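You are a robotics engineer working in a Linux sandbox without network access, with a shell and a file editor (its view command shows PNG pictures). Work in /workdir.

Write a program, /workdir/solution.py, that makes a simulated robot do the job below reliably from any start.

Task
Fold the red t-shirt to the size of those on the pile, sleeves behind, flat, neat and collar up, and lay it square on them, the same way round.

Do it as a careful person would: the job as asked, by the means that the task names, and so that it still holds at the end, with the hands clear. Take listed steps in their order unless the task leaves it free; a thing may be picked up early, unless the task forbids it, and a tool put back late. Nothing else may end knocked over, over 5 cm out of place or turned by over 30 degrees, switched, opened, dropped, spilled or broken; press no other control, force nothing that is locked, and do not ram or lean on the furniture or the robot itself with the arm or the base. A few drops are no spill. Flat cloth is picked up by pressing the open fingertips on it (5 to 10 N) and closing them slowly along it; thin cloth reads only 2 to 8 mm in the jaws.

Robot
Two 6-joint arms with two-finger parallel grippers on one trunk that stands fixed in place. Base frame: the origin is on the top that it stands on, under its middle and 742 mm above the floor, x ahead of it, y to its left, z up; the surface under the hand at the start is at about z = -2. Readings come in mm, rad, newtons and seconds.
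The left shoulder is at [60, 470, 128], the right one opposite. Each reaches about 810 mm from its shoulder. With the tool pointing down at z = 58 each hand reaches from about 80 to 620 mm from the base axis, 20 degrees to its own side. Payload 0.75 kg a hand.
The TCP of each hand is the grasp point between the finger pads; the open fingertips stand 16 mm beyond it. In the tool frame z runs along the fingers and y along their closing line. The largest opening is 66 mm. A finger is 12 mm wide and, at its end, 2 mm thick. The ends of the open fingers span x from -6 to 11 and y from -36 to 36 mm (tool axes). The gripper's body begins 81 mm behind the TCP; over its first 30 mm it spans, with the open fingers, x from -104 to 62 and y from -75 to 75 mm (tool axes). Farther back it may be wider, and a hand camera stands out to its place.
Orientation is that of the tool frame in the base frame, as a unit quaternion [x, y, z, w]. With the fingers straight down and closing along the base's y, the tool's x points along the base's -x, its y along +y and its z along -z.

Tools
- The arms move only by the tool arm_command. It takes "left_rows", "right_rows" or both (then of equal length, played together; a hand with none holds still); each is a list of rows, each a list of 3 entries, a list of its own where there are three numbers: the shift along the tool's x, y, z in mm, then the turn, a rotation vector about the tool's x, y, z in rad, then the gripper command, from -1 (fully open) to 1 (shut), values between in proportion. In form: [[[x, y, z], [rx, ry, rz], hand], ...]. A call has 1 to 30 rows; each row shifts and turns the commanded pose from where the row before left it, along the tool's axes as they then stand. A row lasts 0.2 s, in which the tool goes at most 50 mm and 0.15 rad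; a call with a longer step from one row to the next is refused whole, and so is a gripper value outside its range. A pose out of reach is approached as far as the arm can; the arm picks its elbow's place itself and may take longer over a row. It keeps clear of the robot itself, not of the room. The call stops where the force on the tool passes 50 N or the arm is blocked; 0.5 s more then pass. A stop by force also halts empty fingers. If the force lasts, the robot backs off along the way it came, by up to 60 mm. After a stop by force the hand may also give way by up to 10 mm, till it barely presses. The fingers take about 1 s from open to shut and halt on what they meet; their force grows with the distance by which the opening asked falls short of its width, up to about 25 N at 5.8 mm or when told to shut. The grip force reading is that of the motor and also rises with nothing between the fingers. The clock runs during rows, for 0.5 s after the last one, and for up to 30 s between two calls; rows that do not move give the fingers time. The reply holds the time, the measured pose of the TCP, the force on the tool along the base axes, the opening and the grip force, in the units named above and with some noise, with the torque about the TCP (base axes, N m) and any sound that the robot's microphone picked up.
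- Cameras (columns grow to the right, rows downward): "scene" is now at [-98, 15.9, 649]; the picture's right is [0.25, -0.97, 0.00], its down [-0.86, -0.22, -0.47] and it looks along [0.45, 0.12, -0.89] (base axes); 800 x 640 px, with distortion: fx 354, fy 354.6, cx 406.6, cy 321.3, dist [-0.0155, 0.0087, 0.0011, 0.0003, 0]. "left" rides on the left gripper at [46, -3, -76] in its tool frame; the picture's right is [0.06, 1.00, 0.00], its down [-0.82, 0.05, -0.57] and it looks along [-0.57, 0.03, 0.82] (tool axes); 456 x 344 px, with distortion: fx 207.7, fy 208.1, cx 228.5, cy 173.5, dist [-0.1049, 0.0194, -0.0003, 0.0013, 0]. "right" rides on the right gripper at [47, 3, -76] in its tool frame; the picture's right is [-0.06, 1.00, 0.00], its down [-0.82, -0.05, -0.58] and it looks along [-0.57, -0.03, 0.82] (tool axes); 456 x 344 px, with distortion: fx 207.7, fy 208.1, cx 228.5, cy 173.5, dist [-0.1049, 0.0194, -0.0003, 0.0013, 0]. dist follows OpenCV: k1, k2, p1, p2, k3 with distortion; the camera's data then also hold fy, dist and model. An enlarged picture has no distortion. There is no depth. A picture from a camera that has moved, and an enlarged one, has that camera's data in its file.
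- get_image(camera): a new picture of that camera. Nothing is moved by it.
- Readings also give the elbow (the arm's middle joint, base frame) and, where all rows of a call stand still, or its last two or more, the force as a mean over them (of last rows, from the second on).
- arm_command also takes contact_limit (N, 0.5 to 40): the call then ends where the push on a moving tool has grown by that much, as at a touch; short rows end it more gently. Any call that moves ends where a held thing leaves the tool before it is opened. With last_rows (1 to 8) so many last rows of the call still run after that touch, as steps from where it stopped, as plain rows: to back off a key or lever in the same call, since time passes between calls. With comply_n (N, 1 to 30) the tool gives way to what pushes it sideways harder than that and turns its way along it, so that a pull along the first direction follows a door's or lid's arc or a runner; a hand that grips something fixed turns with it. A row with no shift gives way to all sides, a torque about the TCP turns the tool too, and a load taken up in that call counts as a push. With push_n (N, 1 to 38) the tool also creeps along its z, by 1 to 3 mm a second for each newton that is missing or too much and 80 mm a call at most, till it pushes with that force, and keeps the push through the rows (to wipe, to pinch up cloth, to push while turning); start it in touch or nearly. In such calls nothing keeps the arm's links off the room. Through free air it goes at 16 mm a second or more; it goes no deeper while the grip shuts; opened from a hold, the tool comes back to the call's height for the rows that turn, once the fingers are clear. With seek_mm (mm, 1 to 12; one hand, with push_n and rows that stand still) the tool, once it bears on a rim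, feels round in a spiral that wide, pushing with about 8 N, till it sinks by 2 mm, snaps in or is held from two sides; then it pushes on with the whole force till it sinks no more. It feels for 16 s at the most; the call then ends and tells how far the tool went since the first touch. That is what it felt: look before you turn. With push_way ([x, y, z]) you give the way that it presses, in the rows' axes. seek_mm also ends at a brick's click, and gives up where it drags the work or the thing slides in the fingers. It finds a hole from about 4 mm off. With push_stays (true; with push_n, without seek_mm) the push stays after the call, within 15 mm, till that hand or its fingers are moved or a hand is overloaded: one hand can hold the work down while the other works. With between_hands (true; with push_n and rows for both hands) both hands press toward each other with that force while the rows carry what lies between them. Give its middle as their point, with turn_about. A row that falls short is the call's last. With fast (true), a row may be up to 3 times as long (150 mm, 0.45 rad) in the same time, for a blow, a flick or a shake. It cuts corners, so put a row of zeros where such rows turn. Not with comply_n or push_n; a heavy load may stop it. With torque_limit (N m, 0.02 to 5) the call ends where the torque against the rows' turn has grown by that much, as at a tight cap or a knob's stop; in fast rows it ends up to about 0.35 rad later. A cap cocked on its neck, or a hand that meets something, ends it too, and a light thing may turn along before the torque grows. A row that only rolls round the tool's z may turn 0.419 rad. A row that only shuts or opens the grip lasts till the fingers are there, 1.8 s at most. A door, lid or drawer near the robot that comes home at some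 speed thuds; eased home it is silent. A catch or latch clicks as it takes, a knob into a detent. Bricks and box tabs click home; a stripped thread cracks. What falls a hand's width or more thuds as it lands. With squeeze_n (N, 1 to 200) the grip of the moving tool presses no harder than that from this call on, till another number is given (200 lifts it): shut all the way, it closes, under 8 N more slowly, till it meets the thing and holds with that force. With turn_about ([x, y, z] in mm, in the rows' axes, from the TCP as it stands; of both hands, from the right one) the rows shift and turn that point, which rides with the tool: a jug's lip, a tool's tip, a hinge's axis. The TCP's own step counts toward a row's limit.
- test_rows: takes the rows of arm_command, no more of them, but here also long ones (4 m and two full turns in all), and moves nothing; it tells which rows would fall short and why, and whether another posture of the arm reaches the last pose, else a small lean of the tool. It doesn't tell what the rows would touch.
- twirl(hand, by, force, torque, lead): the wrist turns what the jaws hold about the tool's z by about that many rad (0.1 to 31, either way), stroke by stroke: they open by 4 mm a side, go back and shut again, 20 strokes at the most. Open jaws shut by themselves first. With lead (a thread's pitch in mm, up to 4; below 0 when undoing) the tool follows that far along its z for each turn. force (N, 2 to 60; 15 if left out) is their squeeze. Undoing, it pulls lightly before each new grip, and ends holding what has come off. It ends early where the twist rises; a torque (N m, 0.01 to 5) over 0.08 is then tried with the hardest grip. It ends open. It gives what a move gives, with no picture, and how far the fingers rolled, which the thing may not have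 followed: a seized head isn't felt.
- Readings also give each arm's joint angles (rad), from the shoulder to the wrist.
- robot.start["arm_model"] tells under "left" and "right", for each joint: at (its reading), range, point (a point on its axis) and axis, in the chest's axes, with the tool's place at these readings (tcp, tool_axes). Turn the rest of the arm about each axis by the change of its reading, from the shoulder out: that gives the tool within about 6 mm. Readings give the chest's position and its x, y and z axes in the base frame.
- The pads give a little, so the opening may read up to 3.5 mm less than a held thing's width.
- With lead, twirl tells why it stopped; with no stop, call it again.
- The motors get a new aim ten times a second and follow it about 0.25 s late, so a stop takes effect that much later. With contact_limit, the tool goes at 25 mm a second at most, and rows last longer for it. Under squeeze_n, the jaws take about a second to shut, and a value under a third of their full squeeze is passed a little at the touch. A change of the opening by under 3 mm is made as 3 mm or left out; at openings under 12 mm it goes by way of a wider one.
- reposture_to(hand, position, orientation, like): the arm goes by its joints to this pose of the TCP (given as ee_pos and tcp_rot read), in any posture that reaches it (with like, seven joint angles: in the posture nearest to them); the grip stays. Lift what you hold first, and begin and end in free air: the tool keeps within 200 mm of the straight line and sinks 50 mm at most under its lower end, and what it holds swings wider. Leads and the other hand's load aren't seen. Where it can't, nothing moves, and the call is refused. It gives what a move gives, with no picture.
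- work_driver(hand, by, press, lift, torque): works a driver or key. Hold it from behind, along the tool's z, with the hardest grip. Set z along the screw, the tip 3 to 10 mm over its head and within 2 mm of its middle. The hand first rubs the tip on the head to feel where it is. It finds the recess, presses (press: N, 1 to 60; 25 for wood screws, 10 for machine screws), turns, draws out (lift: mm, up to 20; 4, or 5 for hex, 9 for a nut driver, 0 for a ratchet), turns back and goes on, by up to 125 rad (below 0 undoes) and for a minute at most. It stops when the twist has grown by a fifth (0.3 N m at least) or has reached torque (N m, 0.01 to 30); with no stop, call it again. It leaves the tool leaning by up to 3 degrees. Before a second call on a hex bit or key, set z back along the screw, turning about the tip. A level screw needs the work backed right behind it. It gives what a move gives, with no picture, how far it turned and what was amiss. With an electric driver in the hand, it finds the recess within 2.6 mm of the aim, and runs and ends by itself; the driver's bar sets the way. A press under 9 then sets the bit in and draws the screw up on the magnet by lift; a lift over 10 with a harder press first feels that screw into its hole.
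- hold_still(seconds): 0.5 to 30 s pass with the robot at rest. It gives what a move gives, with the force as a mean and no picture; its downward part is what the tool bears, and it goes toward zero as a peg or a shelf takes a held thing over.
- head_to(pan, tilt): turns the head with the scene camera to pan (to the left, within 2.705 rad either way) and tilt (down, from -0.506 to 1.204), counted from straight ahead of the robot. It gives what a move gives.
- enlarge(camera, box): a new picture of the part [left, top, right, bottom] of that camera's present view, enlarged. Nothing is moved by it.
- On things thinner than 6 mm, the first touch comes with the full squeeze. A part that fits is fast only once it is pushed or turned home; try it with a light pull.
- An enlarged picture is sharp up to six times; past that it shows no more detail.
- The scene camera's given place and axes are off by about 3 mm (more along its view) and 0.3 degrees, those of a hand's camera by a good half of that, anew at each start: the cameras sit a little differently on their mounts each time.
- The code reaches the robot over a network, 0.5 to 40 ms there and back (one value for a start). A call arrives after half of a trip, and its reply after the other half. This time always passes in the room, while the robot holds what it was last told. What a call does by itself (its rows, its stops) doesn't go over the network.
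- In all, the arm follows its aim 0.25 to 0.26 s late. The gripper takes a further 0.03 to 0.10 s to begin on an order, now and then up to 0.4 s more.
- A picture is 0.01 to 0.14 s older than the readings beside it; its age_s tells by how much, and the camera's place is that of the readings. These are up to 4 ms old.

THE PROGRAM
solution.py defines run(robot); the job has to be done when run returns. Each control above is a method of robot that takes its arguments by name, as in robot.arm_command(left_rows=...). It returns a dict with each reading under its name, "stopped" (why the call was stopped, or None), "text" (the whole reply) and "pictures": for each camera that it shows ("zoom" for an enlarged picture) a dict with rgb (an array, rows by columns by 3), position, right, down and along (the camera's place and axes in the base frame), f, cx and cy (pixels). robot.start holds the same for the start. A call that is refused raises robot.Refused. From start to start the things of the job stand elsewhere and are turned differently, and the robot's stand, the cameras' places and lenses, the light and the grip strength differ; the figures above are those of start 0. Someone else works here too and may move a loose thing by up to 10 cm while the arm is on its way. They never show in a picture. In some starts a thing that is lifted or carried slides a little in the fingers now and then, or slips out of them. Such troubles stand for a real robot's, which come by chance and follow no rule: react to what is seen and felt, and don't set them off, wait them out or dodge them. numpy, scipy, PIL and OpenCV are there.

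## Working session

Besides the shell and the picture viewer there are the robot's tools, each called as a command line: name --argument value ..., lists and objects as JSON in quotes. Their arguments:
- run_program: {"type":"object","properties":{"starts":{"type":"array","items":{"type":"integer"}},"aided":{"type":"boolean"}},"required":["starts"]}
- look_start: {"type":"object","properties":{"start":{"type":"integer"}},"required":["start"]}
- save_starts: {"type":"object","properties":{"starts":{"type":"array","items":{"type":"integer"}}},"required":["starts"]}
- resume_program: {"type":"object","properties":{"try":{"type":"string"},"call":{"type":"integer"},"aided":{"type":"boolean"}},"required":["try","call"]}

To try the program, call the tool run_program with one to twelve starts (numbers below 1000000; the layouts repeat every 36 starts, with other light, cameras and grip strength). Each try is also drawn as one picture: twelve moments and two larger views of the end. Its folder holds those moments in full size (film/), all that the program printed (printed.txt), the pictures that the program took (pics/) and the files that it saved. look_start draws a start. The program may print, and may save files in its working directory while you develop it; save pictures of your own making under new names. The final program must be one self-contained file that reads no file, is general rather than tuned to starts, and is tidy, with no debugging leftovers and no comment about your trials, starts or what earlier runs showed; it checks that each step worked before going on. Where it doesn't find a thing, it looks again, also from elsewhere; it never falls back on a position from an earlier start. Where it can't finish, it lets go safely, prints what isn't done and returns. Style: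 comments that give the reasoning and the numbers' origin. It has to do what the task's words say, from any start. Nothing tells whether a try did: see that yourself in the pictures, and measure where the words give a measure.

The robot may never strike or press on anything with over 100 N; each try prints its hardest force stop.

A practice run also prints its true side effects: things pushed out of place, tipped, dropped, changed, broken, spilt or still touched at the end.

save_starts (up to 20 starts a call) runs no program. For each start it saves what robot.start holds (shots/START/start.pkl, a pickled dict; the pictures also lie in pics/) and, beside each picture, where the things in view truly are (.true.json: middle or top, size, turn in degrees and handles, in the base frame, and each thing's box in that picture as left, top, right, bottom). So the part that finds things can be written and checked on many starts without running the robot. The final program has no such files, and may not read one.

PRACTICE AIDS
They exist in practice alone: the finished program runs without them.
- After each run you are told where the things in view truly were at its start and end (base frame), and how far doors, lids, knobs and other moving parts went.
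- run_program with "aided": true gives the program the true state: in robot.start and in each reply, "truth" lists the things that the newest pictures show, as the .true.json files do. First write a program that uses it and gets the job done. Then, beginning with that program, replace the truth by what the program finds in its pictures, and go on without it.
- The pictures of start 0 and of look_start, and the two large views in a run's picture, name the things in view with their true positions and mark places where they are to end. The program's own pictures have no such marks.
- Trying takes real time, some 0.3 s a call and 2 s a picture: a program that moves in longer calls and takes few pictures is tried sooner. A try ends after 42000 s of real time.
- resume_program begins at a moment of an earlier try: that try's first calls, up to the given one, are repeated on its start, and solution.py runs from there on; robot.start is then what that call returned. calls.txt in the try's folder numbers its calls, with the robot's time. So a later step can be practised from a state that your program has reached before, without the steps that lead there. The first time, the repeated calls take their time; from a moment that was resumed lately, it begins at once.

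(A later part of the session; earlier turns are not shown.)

View /workdir/v/m.png

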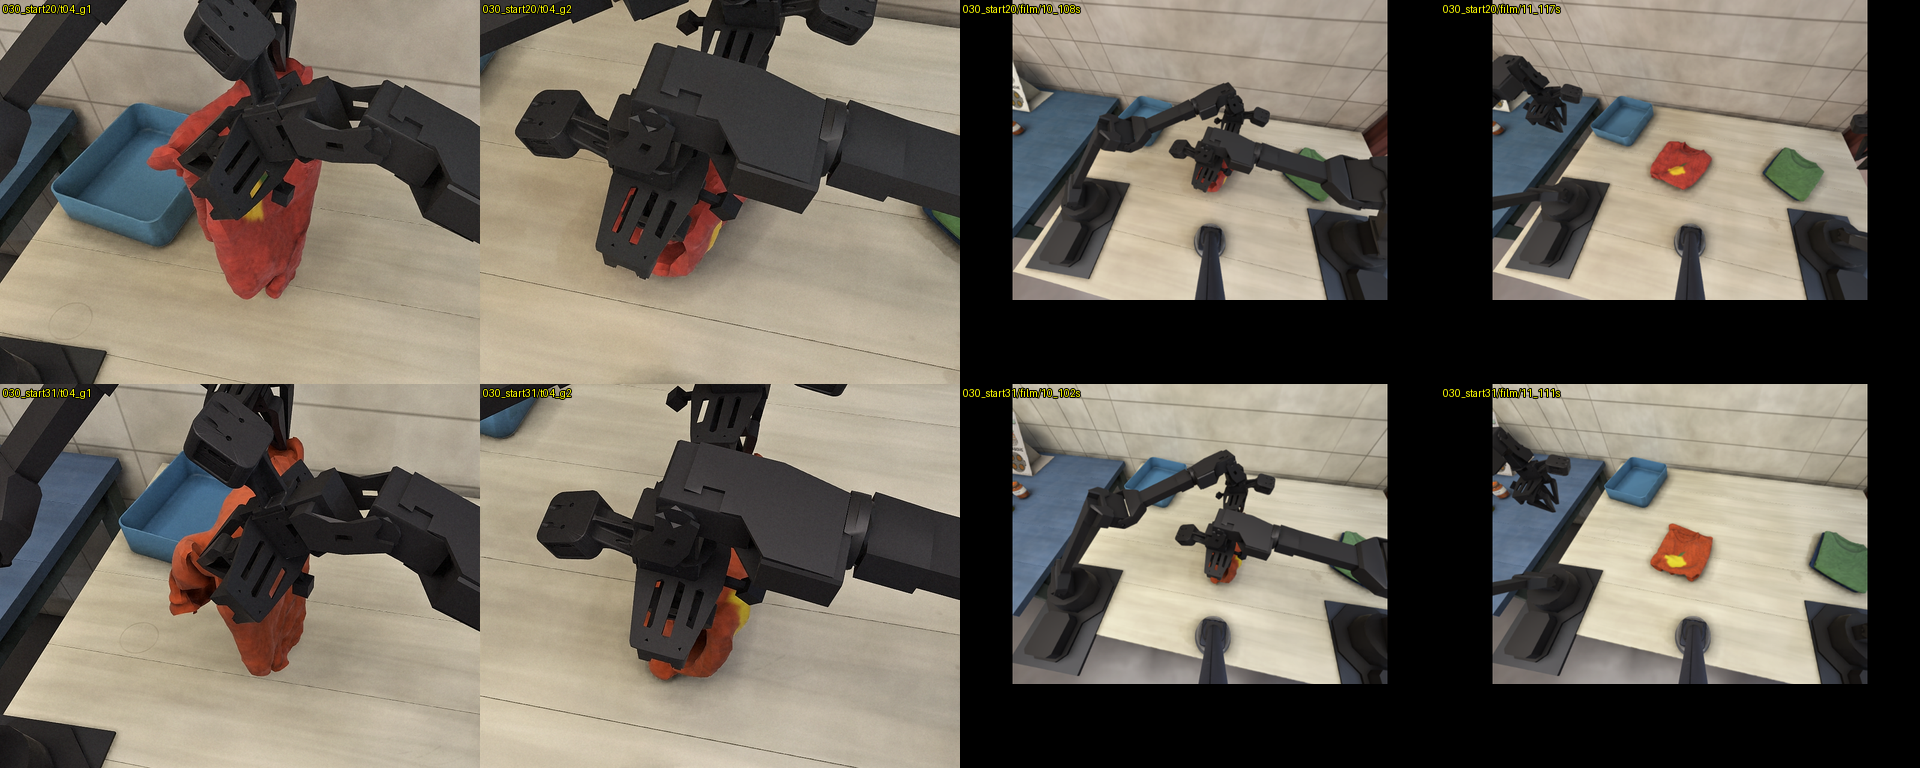

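```bash
cd /workdir && ls && cat mk.sh && wc -l src/*.py exp/*.py dev/*
```

```text
__pycache__
dev
exp
mk.sh
pics
runs
shots
solution.py
src
src_v1
start0
v
#!/bin/bash
# mk.sh [exp file] : dev build ; mk.sh final : clean build
cd /workdir
if [ "$1" = final ]; then cat src/[a-y]_*.py > solution.py; else cat src/[a-y]_*.py src/z_dev.py $1 > solution.py; fi
python3 -m py_compile solution.py && wc -l solution.py
    241 src/a_base.py
     83 src/b_see.py
    209 src/c_arms.py
    424 src/d_job.py
     88 src/z_dev.py
      1 exp/e1.py
     23 exp/e2.py
     12 exp/map.py
      0 dev/__pycache__
     13 dev/hv.py
      3 dev/last.sh
     57 dev/late.py
      2 dev/lg.sh
    250 dev/lib.py
     83 dev/mock.py
      1 dev/mockall.sh
     16 dev/mont.py
     18 dev/place.py
      8 dev/stat_pinch.py
      2 dev/sum.sh
     17 dev/t_col.py
     14 dev/t_map.py
     19 dev/t_pile.py
      6 dev/t_place.py
     12 dev/t_state.py
   1602 totalwc: dev/__pycache__: Is a directory
```

```bash
cd /workdir && cat src/a_base.py src/b_see.py
```

```text
"""Fold the red t-shirt and lay it on the pile.

The shirt is opened by lifting it at two corners and laying it down again, till
it lies flat, face down, collar toward the robot. Sides and sleeves are folded
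onto its back and the hem up to the collar. The packet is then lifted by its
fold and turned over onto the pile, which brings the collar on top.

Lengths are in mm, angles in rad. A place on the table is a complex number
x + iy, a direction is one of length 1, and multiplying by it turns.
"""
from collections import namedtuple
from itertools import combinations, product
import re

import cv2
import numpy as np
from scipy.ndimage import gaussian_filter1d, maximum_filter1d
from scipy.spatial import cKDTree
from scipy.spatial.transform import Rotation

HANDS = ("left", "right")
SIDE = {"left": 1, "right": -1}

# The robot, from its description and its arm model.
SHOULDER = {"left": 60 + 470j, "right": 60 - 470j}
SHOULDER_Z = 128
UPPER_ARM, FOREARM = 306, 300
TCP_TO_TIP, WRIST_TO_TIP = 16, 216
WRIST_REACH = 592           # keeps the elbow 0.4 rad from straight
WRIST_BEND = 2.1            # the joint ends at 2.2
FULL_OPENING = 66
MAST = -15 + 0j             # carries the scene camera
# Middles of balls of about 30 mm radius that cover the gripper's body (tool axes, from the tips).
BODY = np.array([(0, -50, -120), (0, 0, -120), (0, 50, -120), (35, 0, -105),
                 (-45, 0, -130), (-80, 0, -130), (0, 0, -175), (0, 0, -220)])

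# The robot stands on the work top, so that is within about 1 cm of z = 0. This is near
# enough for the cameras; the fingers find the top by touch each time.
TABLE_Z = -4
PILE_HEIGHT = 36            # two folded shirts
TUB_HEIGHT = 70

# Half the outline of the flat shirt: along its axis from the collar + i * across.
# Collar tip, shoulder, upper and lower end of the cuff, armpit, hem corner.
HALF_SHIRT = np.array([51j, 8 + 60j, 105 + 243j, 187 + 198j, 172 + 158j, 430 + 157j])
CUFF, HEM = HALF_SHIRT[2], HALF_SHIRT[5]
NECK = 9 + 0j
SHIRT_AREA = 142000


class Failed(Exception):
    """A step did not work."""


# ------------------------------------------------------------------ geometry

def unit(z):
    return z / np.maximum(np.abs(z), 1e-9)


def dot(a, b):
    return (a * np.conj(b)).real


def turn(angle):
    return np.exp(1j * angle)


def xy(places):
    return np.stack([np.real(places), np.imag(places)], axis=-1)


def xyz(places, z):
    return np.stack(np.broadcast_arrays(np.real(places), np.imag(places), z), axis=-1).astype(float)


def resample(line, spacing):
    """Evenly spaced points along a polyline."""
    line = np.asarray(line, complex)
    run = np.r_[0, np.cumsum(np.abs(np.diff(line)))]
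    return np.interp(np.arange(0, run[-1], spacing), run, line)


def mirrored(half, spacing):
    """Points all round the shape of which `half` is the left half."""
    return resample(np.r_[half, np.conj(half)[::-1], half[0]], spacing)


def grid(low, high, spacing):
    """Points filling the rectangle between two corners."""
    return np.add.outer(np.arange(low.real, high.real + 1, spacing),
                        1j * np.arange(low.imag, high.imag + 1, spacing))


class Frame(namedtuple("Frame", "origin axis")):
    """A thing's own coordinates on the table. The length of `axis` is its scale."""

    def at(self, own):
        return self.origin + self.axis * own

    def own(self, place):
        return (place - self.origin) / self.axis

    @property
    def ahead(self):
        return unit(self.axis)


class Outline:
    """A closed outline on the table: anticlockwise points with their outward normals."""

    SPACING = 2

    def __init__(self, ring, height):
        self.height = height
        self.area = (np.conj(ring) * np.roll(ring, -1)).imag.sum() / 2
        if self.area < 0:
            ring, self.area = ring[::-1], -self.area
        ring = gaussian_filter1d(ring, 1.5, mode="wrap")
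        self.points = resample(np.r_[ring, ring[0]], self.SPACING)
        self.normals = -1j * unit(np.roll(self.points, -2) - np.roll(self.points, 2))
        self.tree = cKDTree(xy(self.points))

    def distance(self, places):
        return self.tree.query(xy(places))[0]

    def covers(self, places):
        nearest = self.tree.query(xy(places))[1]
        return dot(places - self.points[nearest], self.normals[nearest]) < 0

    def farthest(self, direction):
        return self.points[np.argmax(dot(self.points, direction))]

    def edge(self, near, direction, half_width=6):
        """Where the line through `near` leaves the shape going along `direction`."""
        own = (self.points - near) / direction
        hits = own.real[(np.abs(own.imag) < half_width) & (dot(self.normals, direction) > 0)]
        if not len(hits):
            raise Failed("the shirt's edge is not where it should be")
        closest = hits[np.argmin(np.abs(hits))]
        return near + direction * hits[np.abs(hits - closest) < 15].mean()

    def corners(self, leg=30):
        """(place, outward direction, bend) of each corner that points outward."""
        steps = leg // self.SPACING
        before = unit(self.points - np.roll(self.points, steps))
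        after = unit(np.roll(self.points, -steps) - self.points)
        bend = np.angle(after / before)
        peaks = (bend == maximum_filter1d(bend, steps + 1, mode="wrap")) & (bend > 0.5)
        return [(self.points[i], unit(before[i] - after[i]), bend[i]) for i in np.flatnonzero(peaks)]

    def fit(self, shape, frame, weights=1.0, spread=(15, 0.1, 0.04)):
        """Shift, turn and scale `frame` a little, so that `shape`, given in it, lies on the outline.

        `spread` is how much of each is to be expected. Points without a partner count less and less.
        """
        stiffness = np.diag(1 / np.array([spread[0], *spread]) ** 2)
        weights = np.broadcast_to(weights, shape.shape)
        weights = 2 * weights / weights.sum()       # as telling as eight points good to 2 mm
        change, fitted = np.zeros(4), frame
        for doubt in (30, 20, 20, 12, 12, 8, 8, 6, 6, 6):
            places = fitted.at(shape)
            gap, partner = self.tree.query(xy(places))
            normal, arm = self.normals[partner], places - fitted.origin
            slope = np.c_[normal.real, normal.imag, dot(1j * arm, normal), dot(arm, normal)]
            pull = slope.T * weights / (1 + (gap / doubt) ** 2) ** 2
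            miss = dot(places - self.points[partner], normal)
            change -= np.linalg.solve(pull @ slope + stiffness, pull @ miss + stiffness @ change)
            fitted = Frame(frame.origin + complex(*change[:2]), frame.axis * np.exp(change[3] + 1j * change[2]))
        return fitted


# ------------------------------------------------------------------ pictures

class Picture:
    """A camera's picture, sorted into the colours of the things."""

    def __init__(self, data):
        self.position = np.array(data["position"], float)
        self.axes = np.array([data["right"], data["down"], data["along"]], float)
        self.lens = np.array([[data["f"], 0, data["cx"]], [0, data.get("fy", data["f"]), data["cy"]], [0, 0, 1]])
        self.distortion = np.array(data.get("dist", np.zeros(5)), float)

        # The pale top is taken for white, which cancels the light's and the camera's colour cast.
        rgb = cv2.GaussianBlur(np.asarray(data["rgb"], np.float32), (0, 0), 0.8) + 4
        top, bottom = rgb.max(axis=2), rgb.min(axis=2)
        pale = (bottom > 0.6 * np.percentile(bottom, 97)) & (np.abs(np.log(rgb[..., 0] / rgb[..., 1])) < 0.25)
        white = np.median(rgb[pale], axis=0) if pale.mean() > 0.02 else np.full(3, top.max())
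        r, g, b = cv2.split(rgb / white.astype(np.float32))
        self.light = (r + g + b) / 3
        self.black = np.maximum(r, g) < 0.42
        self.red = (r > 1.18 * g + 0.1) & (r > 1.2 * b)
        self.yellow = (g > 1.6 * b) & (r > 0.85 * g) & (g > 0.55) & ~self.red
        self.green = (g > 1.17 * r) & (g > 1.08 * b) & (g > 0.2)
        self.blue = (b > 1.15 * r + 0.15) & (b > g)
        self.black &= ~self.red

    def pixels(self, points):
        seen = (np.reshape(points, (-1, 3)) - self.position) @ self.axes.T
        found = cv2.projectPoints(seen, np.zeros(3), np.zeros(3), self.lens, self.distortion)[0]
        return found.reshape(np.shape(points)[:-1] + (2,))

    def places(self, pixels, height):
        """Where the pixels' rays meet the level `height` above the table."""
        flat = cv2.undistortPoints(np.asarray(pixels, float).reshape(-1, 1, 2), self.lens, self.distortion)[:, 0]
        rays = np.c_[flat, np.ones(len(flat))] @ self.axes
        reach = (TABLE_Z + height - self.position[2]) / np.minimum(rays[:, 2], -1e-3)
        return complex(*self.position[:2]) + reach * (rays[:, 0] + 1j * rays[:, 1])

    def sample(self, layer, places, height):
        """The values of `layer` at places in the room; zero outside the picture."""
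        column, row = np.moveaxis(np.rint(self.pixels(xyz(places, TABLE_Z + height))).astype(int), -1, 0)
        inside = (row >= 0) & (row < layer.shape[0]) & (column >= 0) & (column < layer.shape[1])
        return layer[row * inside, column * inside] * inside

    @staticmethod
    def borders(mask):
        mask = cv2.morphologyEx(mask.astype(np.uint8), cv2.MORPH_OPEN, np.ones((3, 3)))
        mask = cv2.morphologyEx(mask, cv2.MORPH_CLOSE, np.ones((3, 3)))
        rings = cv2.findContours(mask, cv2.RETR_EXTERNAL, cv2.CHAIN_APPROX_NONE)[0]
        return [ring[:, 0] for ring in rings if len(ring) > 60]

    def outline(self, mask, height):
        """The largest garment-sized patch of `mask` within the arms' reach, or None."""
        rings = [self.places(ring, height) for ring in self.borders(mask)]
        found = [Outline(ring, height) for ring in rings
                 if -100 < ring.mean().real < 620 and abs(ring.mean().imag) < 640
                 and np.abs(ring - ring.mean()).max() < 450]
        return max((o for o in found if o.area > 100 ** 2), key=lambda o: o.area, default=None)

    def shirt(self, height):
        return self.outline(self.red | self.yellow, height)

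    def shirt_edge(self, height):
        """Places on the shirt's true edge: not where a finger or the picture's frame cuts it off."""
        hidden = cv2.morphologyEx(self.black.astype(np.uint8), cv2.MORPH_OPEN, np.ones((3, 3)))
        hidden[:len(hidden) // 3] = 0       # the fingers don't reach into the top third: that is shadow
        hidden[[0, -1]] = hidden[:, [0, -1]] = 1
        hidden = cv2.dilate(hidden, np.ones((11, 11)))
        edge = [p for ring in self.borders(self.red | self.yellow) for p in ring if not hidden[p[1], p[0]]]
        return self.places(edge, height) if edge else np.zeros(0, complex)


# ------------------------------------------------------------------ recognising things

def find_square_end(outline, depth):
    """The frame, in its middle and pointing inward, of a straight edge as wide as the shirt's body,
    from which both sides run on squarely for `depth`. None if there is none."""
    corner = 1j * HEM.imag
    shape = resample([corner + depth, corner, -corner, -corner + depth], 6)
    best, best_miss = None, 6
    for (a, _, _), (b, _, _) in combinations(outline.corners(), 2):
        if 220 < abs(a - b) < 350:
            axis = 1j * unit(a - b)
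            axis *= 1 if dot(axis, outline.points.mean() - a) > 0 else -1
            end = outline.fit(shape, Frame((a + b) / 2, axis), spread=(30, 0.2, 0.01))
            miss = np.sqrt(np.mean(outline.distance(end.at(shape)) ** 2))
            if miss < best_miss + 3 * (best is None) and 0.92 < abs(end.axis) < 1.08:
                best, best_miss = end, miss
    return best


def free_length(outline, hem):
    """How far up from the hem both sides are clear of the sleeves."""
    own = hem.own(outline.points)
    return own.real[(np.abs(own.imag) > HEM.imag + 22) & (own.real > 60)].min(initial=260)


def find_chest(picture):
    """The direction toward the collar, if the print on the chest shows: a lemon with a leaf at its upper right."""
    lemon, leaf = picture.yellow, picture.green
    if lemon.sum() < 50:
        return None
    places = picture.places(np.argwhere(lemon)[:, ::-1], 8)
    middle = complex(np.median(places.real), np.median(places.imag))
    around = middle + grid(-70 - 70j, 70 + 70j, 2)
    lemon, leaf = (around[picture.sample(mask, around, 8)] for mask in (lemon, leaf))
    if 4 * len(lemon) < 2500 or 4 * len(leaf) < 100:
        return None
    return Frame(lemon.mean(), unit(leaf.mean() - lemon.mean()) * turn(0.6))


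class Box(namedtuple("Box", "frame length width")):
    """A folded shirt: its frame lies in its middle and points along its length."""

    def filled(self, margin=0):
        corner = complex(self.length / 2 + margin, self.width / 2 + margin)
        return self.frame.at(grid(-corner, corner, 10)).ravel()


def fit_box(outline, about):
    """The rectangle whose sides the outline follows, lengthwise within 45 degrees of `about`."""
    # Raised to the fourth power, the directions of all four sides agree.
    sides = unit(np.roll(outline.points, 20) - outline.points) / about
    axis = about * turn(np.angle(np.sum(sides ** 4)) / 4)
    ends = [np.percentile(dot(outline.points, way)[dot(outline.normals, way) > 0.7], 70)
            for way in axis * np.array([1, -1, 1j, -1j])]
    middle = axis * complex(ends[0] - ends[1], ends[2] - ends[3]) / 2
    return Box(Frame(middle, axis), ends[0] + ends[1], ends[2] + ends[3])


def find_pile(picture):
    """The top shirt of the pile, with its frame pointing to its collar, or None."""
    outline = picture.outline(picture.green, PILE_HEIGHT - 10)
    if outline is None:
        return None
    box = fit_box(outline, 1)
    if box.width > box.length:
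        box = fit_box(outline, 1j * box.frame.axis)
    # The collar's band and shadow make one end's middle much less even than the other's.
    band = grid(box.length / 2 - 75 - 20j, box.length / 2 - 22 + 20j, 2)
    contrast = [picture.sample(picture.light, box.frame.at(end * band), PILE_HEIGHT).mean(axis=1).std()
                for end in (1, -1)]
    axis = box.frame.axis * (1 if contrast[0] > contrast[1] else -1)
    return box._replace(frame=Frame(box.frame.origin, axis))


def find_tub(picture):
    """Places covered by the tub. Only under it is there blue both at table and at rim height."""
    places = grid(100 - 700j, 760 + 760j, 10)
    covered = picture.sample(picture.blue, places, 0) & picture.sample(picture.blue, places, TUB_HEIGHT)
    covered = cv2.morphologyEx(covered.astype(np.uint8), cv2.MORPH_CLOSE, np.ones((5, 5)))
    covered = cv2.morphologyEx(covered, cv2.MORPH_OPEN, np.ones((5, 5)))
    return places[cv2.dilate(covered, np.ones((5, 5))) > 0]     # the rim is wider than the foot
```

```bash
cd /workdir && cat src/c_arms.py
```

```text
# ------------------------------------------------------------------ poses of the hands

def orientation(facing, lean=0j):
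    """Fingers down, the tool's -x along `facing`; then the fingertips lean toward `lean`, by its length."""
    upright = np.array([[-facing.real, -facing.imag, 0], [-facing.imag, facing.real, 0], [0, 0, -1]])
    return Rotation.from_rotvec([lean.imag, -lean.real, 0]).as_matrix() @ upright


class Pose(namedtuple("Pose", "place z rot opening")):
    """Where the fingertips are, how the tool is turned and how far it is open."""

    def moved(self, by=0, up=0, **changes):
        return self._replace(place=self.place + by, z=self.z + up, **changes)

    def point(self, in_tool):
        return xyz(self.place, self.z) + np.asarray(in_tool) @ self.rot.T

    @property
    def facing(self):
        return unit(complex(self.rot[1, 1] - self.rot[0, 0], -self.rot[1, 0] - self.rot[0, 1]))

    @property
    def lean(self):
        return np.arccos(np.clip(-self.rot[2, 2], -1, 1))


def reachable(hand, pose):
    wrist = pose.point((0, 0, -WRIST_TO_TIP)) - xyz(SHOULDER[hand], SHOULDER_Z)
    span, out = np.linalg.norm(wrist), complex(*wrist[:2])
    if not (150 < span < WRIST_REACH and abs(out) > 70):
        return False
    at_wrist = np.arccos((FOREARM ** 2 + span ** 2 - UPPER_ARM ** 2) / (2 * FOREARM * span))
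    rise = np.arctan2(wrist[2], abs(out)) - at_wrist
    forearm = xyz(unit(out) * np.cos(rise), np.sin(rise))
    return forearm @ pose.rot[:, 2] > np.cos(WRIST_BEND)


def has_room(hand, pose):
    """Whether the forearm and the gripper's body keep clear of the mast and of the wall."""
    body = pose.point(BODY)[:, :2] @ (1, 1j)
    forearm = SHOULDER[hand] + np.linspace(0.5, 1, 11) * (body[-1] - SHOULDER[hand])
    return (abs(pose.place - MAST) > 120 and np.abs(np.r_[body, forearm] - MAST).min() > 75
            and body.real.max() < FAR_LIMIT - 30)


def carrying(hand, place, z, facing, opening=0, lean=0j):
    """The pose at a place; it leans farther away from the shoulder only if the reach asks for that."""
    away = unit(place - SHOULDER[hand])
    for more in np.arange(0, 1.7 - abs(lean), 0.05):
        pose = Pose(place, z, orientation(facing, lean + more * away), opening)
        if reachable(hand, pose):
            return pose
    if abs(lean) > 0.05:
        return carrying(hand, place, z, facing, opening, 0.6 * lean)
    raise Failed(f"the {hand} hand does not reach far enough")


def apart(poses):
    left, right = (pose.point(BODY) for pose in poses)
    return np.linalg.norm(left[:, None] - right, axis=2).min() > 90


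def carrying_both(places, z, facings):
    """Poses for the left and the right hand side by side, their bodies leaning apart as far as they must."""
    inward = unit(places[1] - places[0])
    for lean in np.arange(0, 1.3, 0.1):
        poses = [carrying(hand, place, z, facing, 0, lean * inward * SIDE[hand])
                 for hand, place, facing in zip(HANDS, places, facings)]
        if apart(poses):
            return poses
    raise Failed("the hands would meet")


def withdrawn(hand, pose, distance):
    """The pose drawn back along the fingers, and toward the shoulder as far as the reach asks for."""
    x, y, z = -distance * pose.rot[:, 2]
    poses = [pose.moved(complex(x, y) + inward * unit(SHOULDER[hand] - pose.place), max(z, distance / 2))
             for inward in range(0, 100, 10)]
    return next((pose for pose in poses if reachable(hand, pose)), poses[0])


# A pinch on the cloth's edge: one finger on the cloth and one, `outward` of it, on the table, so that
# all layers come between them. `slack` is how far the closing line may be turned from `outward`.
Grip = namedtuple("Grip", "place outward opening slack")


def pinching(hand, grip):
    """(cost, pose) for each way to make a pinch. Both fingertips stay level, so that both bear."""
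    away = unit(grip.place - SHOULDER[hand])
    ways = []
    for twist, lean in product(np.linspace(-1, 1, 7) * grip.slack, np.arange(0, 1.01, 0.05)):
        facing = 1j * grip.outward * turn(twist)
        facing *= 1 if dot(facing, away) > 0 else -1
        # The fingers' ends span x from -6 to 11; leaning, they bear on the corner at 11.
        bearing = 2.5 + 6 * min(1, lean / 0.3)
        pose = Pose(grip.place + bearing * facing, TABLE_Z, orientation(facing, lean * facing), grip.opening)
        if has_room(hand, pose) and reachable(hand, pose) and reachable(hand, pose.moved(up=45)):
            ways.append((lean + 0.7 * abs(twist), pose))
    return ways


def plan_pinch(grips):
    """The most upright poses for one or two pinches that keep the hands apart, or None."""
    ways = product(*(pinching(hand, grip) for hand, grip in grips.items()))
    for way in sorted(ways, key=lambda way: sum(cost ** 2 for cost, _ in way)):
        poses = [pose for _, pose in way]
        if len(poses) == 1 or apart(poses):
            return dict(zip(grips, poses))
    return None


# ------------------------------------------------------------------ moving

class Arms:
    """Turns way points into rows. Rows count from the commanded pose, so that is kept here as `aim`."""

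    def __init__(self, robot):
        self.robot = robot
        self.readings = robot.hold_still(seconds=0.5)
        self.aim = {hand: self.read(hand) for hand in HANDS}

    def read(self, hand):
        rot = Rotation.from_quat(self.readings[hand + "_tcp_rot"]).as_matrix()
        x, y, z = np.array(self.readings[hand + "_ee_pos"]) + TCP_TO_TIP * rot[:, 2]
        return Pose(complex(x, y), z, rot, min(self.readings[hand + "_opening"], FULL_OPENING))

    def holds(self, hand):
        """Empty jaws read 0; one ply of the shirt reads about 1 mm."""
        return self.aim[hand].opening == 0 and self.read(hand).opening > 0.6

    def move(self, ways, step=46, **options):
        """Go through each hand's list of poses, both hands in step. Returns the hand that touched, if any."""
        tracks = {hand: [self.aim[hand]] for hand in ways}
        legs = list(zip(*ways.values()))
        for goals, stride in zip(legs, np.broadcast_to(step, len(legs))):
            starts = [track[-1] for track in tracks.values()]
            turns = [Rotation.from_matrix(a.rot.T @ b.rot).as_rotvec() for a, b in zip(starts, goals)]
            longest = max(np.hypot(abs(b.place - a.place), b.z - a.z) for a, b in zip(starts, goals))
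            count = int(np.ceil(max(1, longest / stride, np.linalg.norm(turns, axis=1).max() / 0.147)))
            for track, a, b, spin in zip(tracks.values(), starts, goals, turns):
                track += [Pose(a.place + part * (b.place - a.place), a.z + part * (b.z - a.z),
                               a.rot @ Rotation.from_rotvec(part * spin).as_matrix(), b.opening)
                          for part in np.arange(1, count + 1) / count]
        for first in range(0, len(next(iter(tracks.values()))) - 1, 30):
            touched = self.play({hand: track[first:first + 31] for hand, track in tracks.items()}, options)
            if touched:
                return touched
        return None

    def play(self, tracks, options):
        rows = {hand + "_rows": [self.row(a, b) for a, b in zip(track, track[1:])] for hand, track in tracks.items()}
        self.readings = self.robot.arm_command(**rows, **options)
        stopped = self.readings["stopped"] or ""
        touch = re.search(r"\((\w+) hand\).*as much as was asked", stopped)
        short = re.search(r"\w+ hand out of reach.*(would meet|short by \d\d)", self.readings["text"])
        for hand, track in tracks.items():
            self.aim[hand] = track[-1]
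            if stopped or short:
                self.settle(hand)
        if short or stopped and not touch:
            raise Failed(stopped or short[0])
        return touch[1] if touch else None

    def settle(self, hand):
        """Count on from where the hand has really got to."""
        self.aim[hand] = self.read(hand)._replace(opening=self.aim[hand].opening)

    @staticmethod
    def row(a, b):
        tcp = (0, 0, -TCP_TO_TIP)
        return [(a.rot.T @ (b.point(tcp) - a.point(tcp))).tolist(),
                Rotation.from_matrix(a.rot.T @ b.rot).as_rotvec().tolist(),
                float(np.clip(1 - 2 * b.opening / FULL_OPENING, -1, 1))]

    def approach(self, poses):
        """Bring the empty hands to poses over the table, from above, rolling the wrists the way they can go."""
        ways = {}
        for hand, goal in poses.items():
            now, above = self.aim[hand], withdrawn(hand, goal, 75)
            roll = np.mean([np.angle(pose.facing / (pose.place - SHOULDER[hand])) for pose in (now, above)])
            place = (now.place + above.place) / 2
            facing = unit(place - SHOULDER[hand]) * turn(roll)
            ways[hand] = [carrying(hand, place, max(now.z, above.z), facing, goal.opening), above, goal]
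        self.move(ways)

    def touch_down(self, hands, surface=TABLE_Z):
        """Lower the hands till they touch. Joint friction also sets off the stop, so high ones don't count."""
        hands = list(hands)
        for _ in range(10):
            touched = self.move({hand: [self.aim[hand]._replace(z=surface - 20)] for hand in hands},
                                step=5, contact_limit=5)
            if touched and self.read(touched).z < surface + 14 + 11 * np.sin(self.aim[touched].lean):
                hands.remove(touched)
            if not hands:
                return
            if not touched:
                break
        raise Failed("the fingers did not find the table")

    def pressed(self, hand):
        """The aim that makes a touching hand press with 5 to 10 N.

        The soft arm gives with the square of its reach, and a little outward too.
        """
        out = self.aim[hand].place - SHOULDER[hand]
        depth = 2.5 + 1.1 * (abs(out) / 200) ** 2
        return self.aim[hand].moved(-0.4 * depth * unit(out))._replace(z=self.read(hand).z - depth)
```

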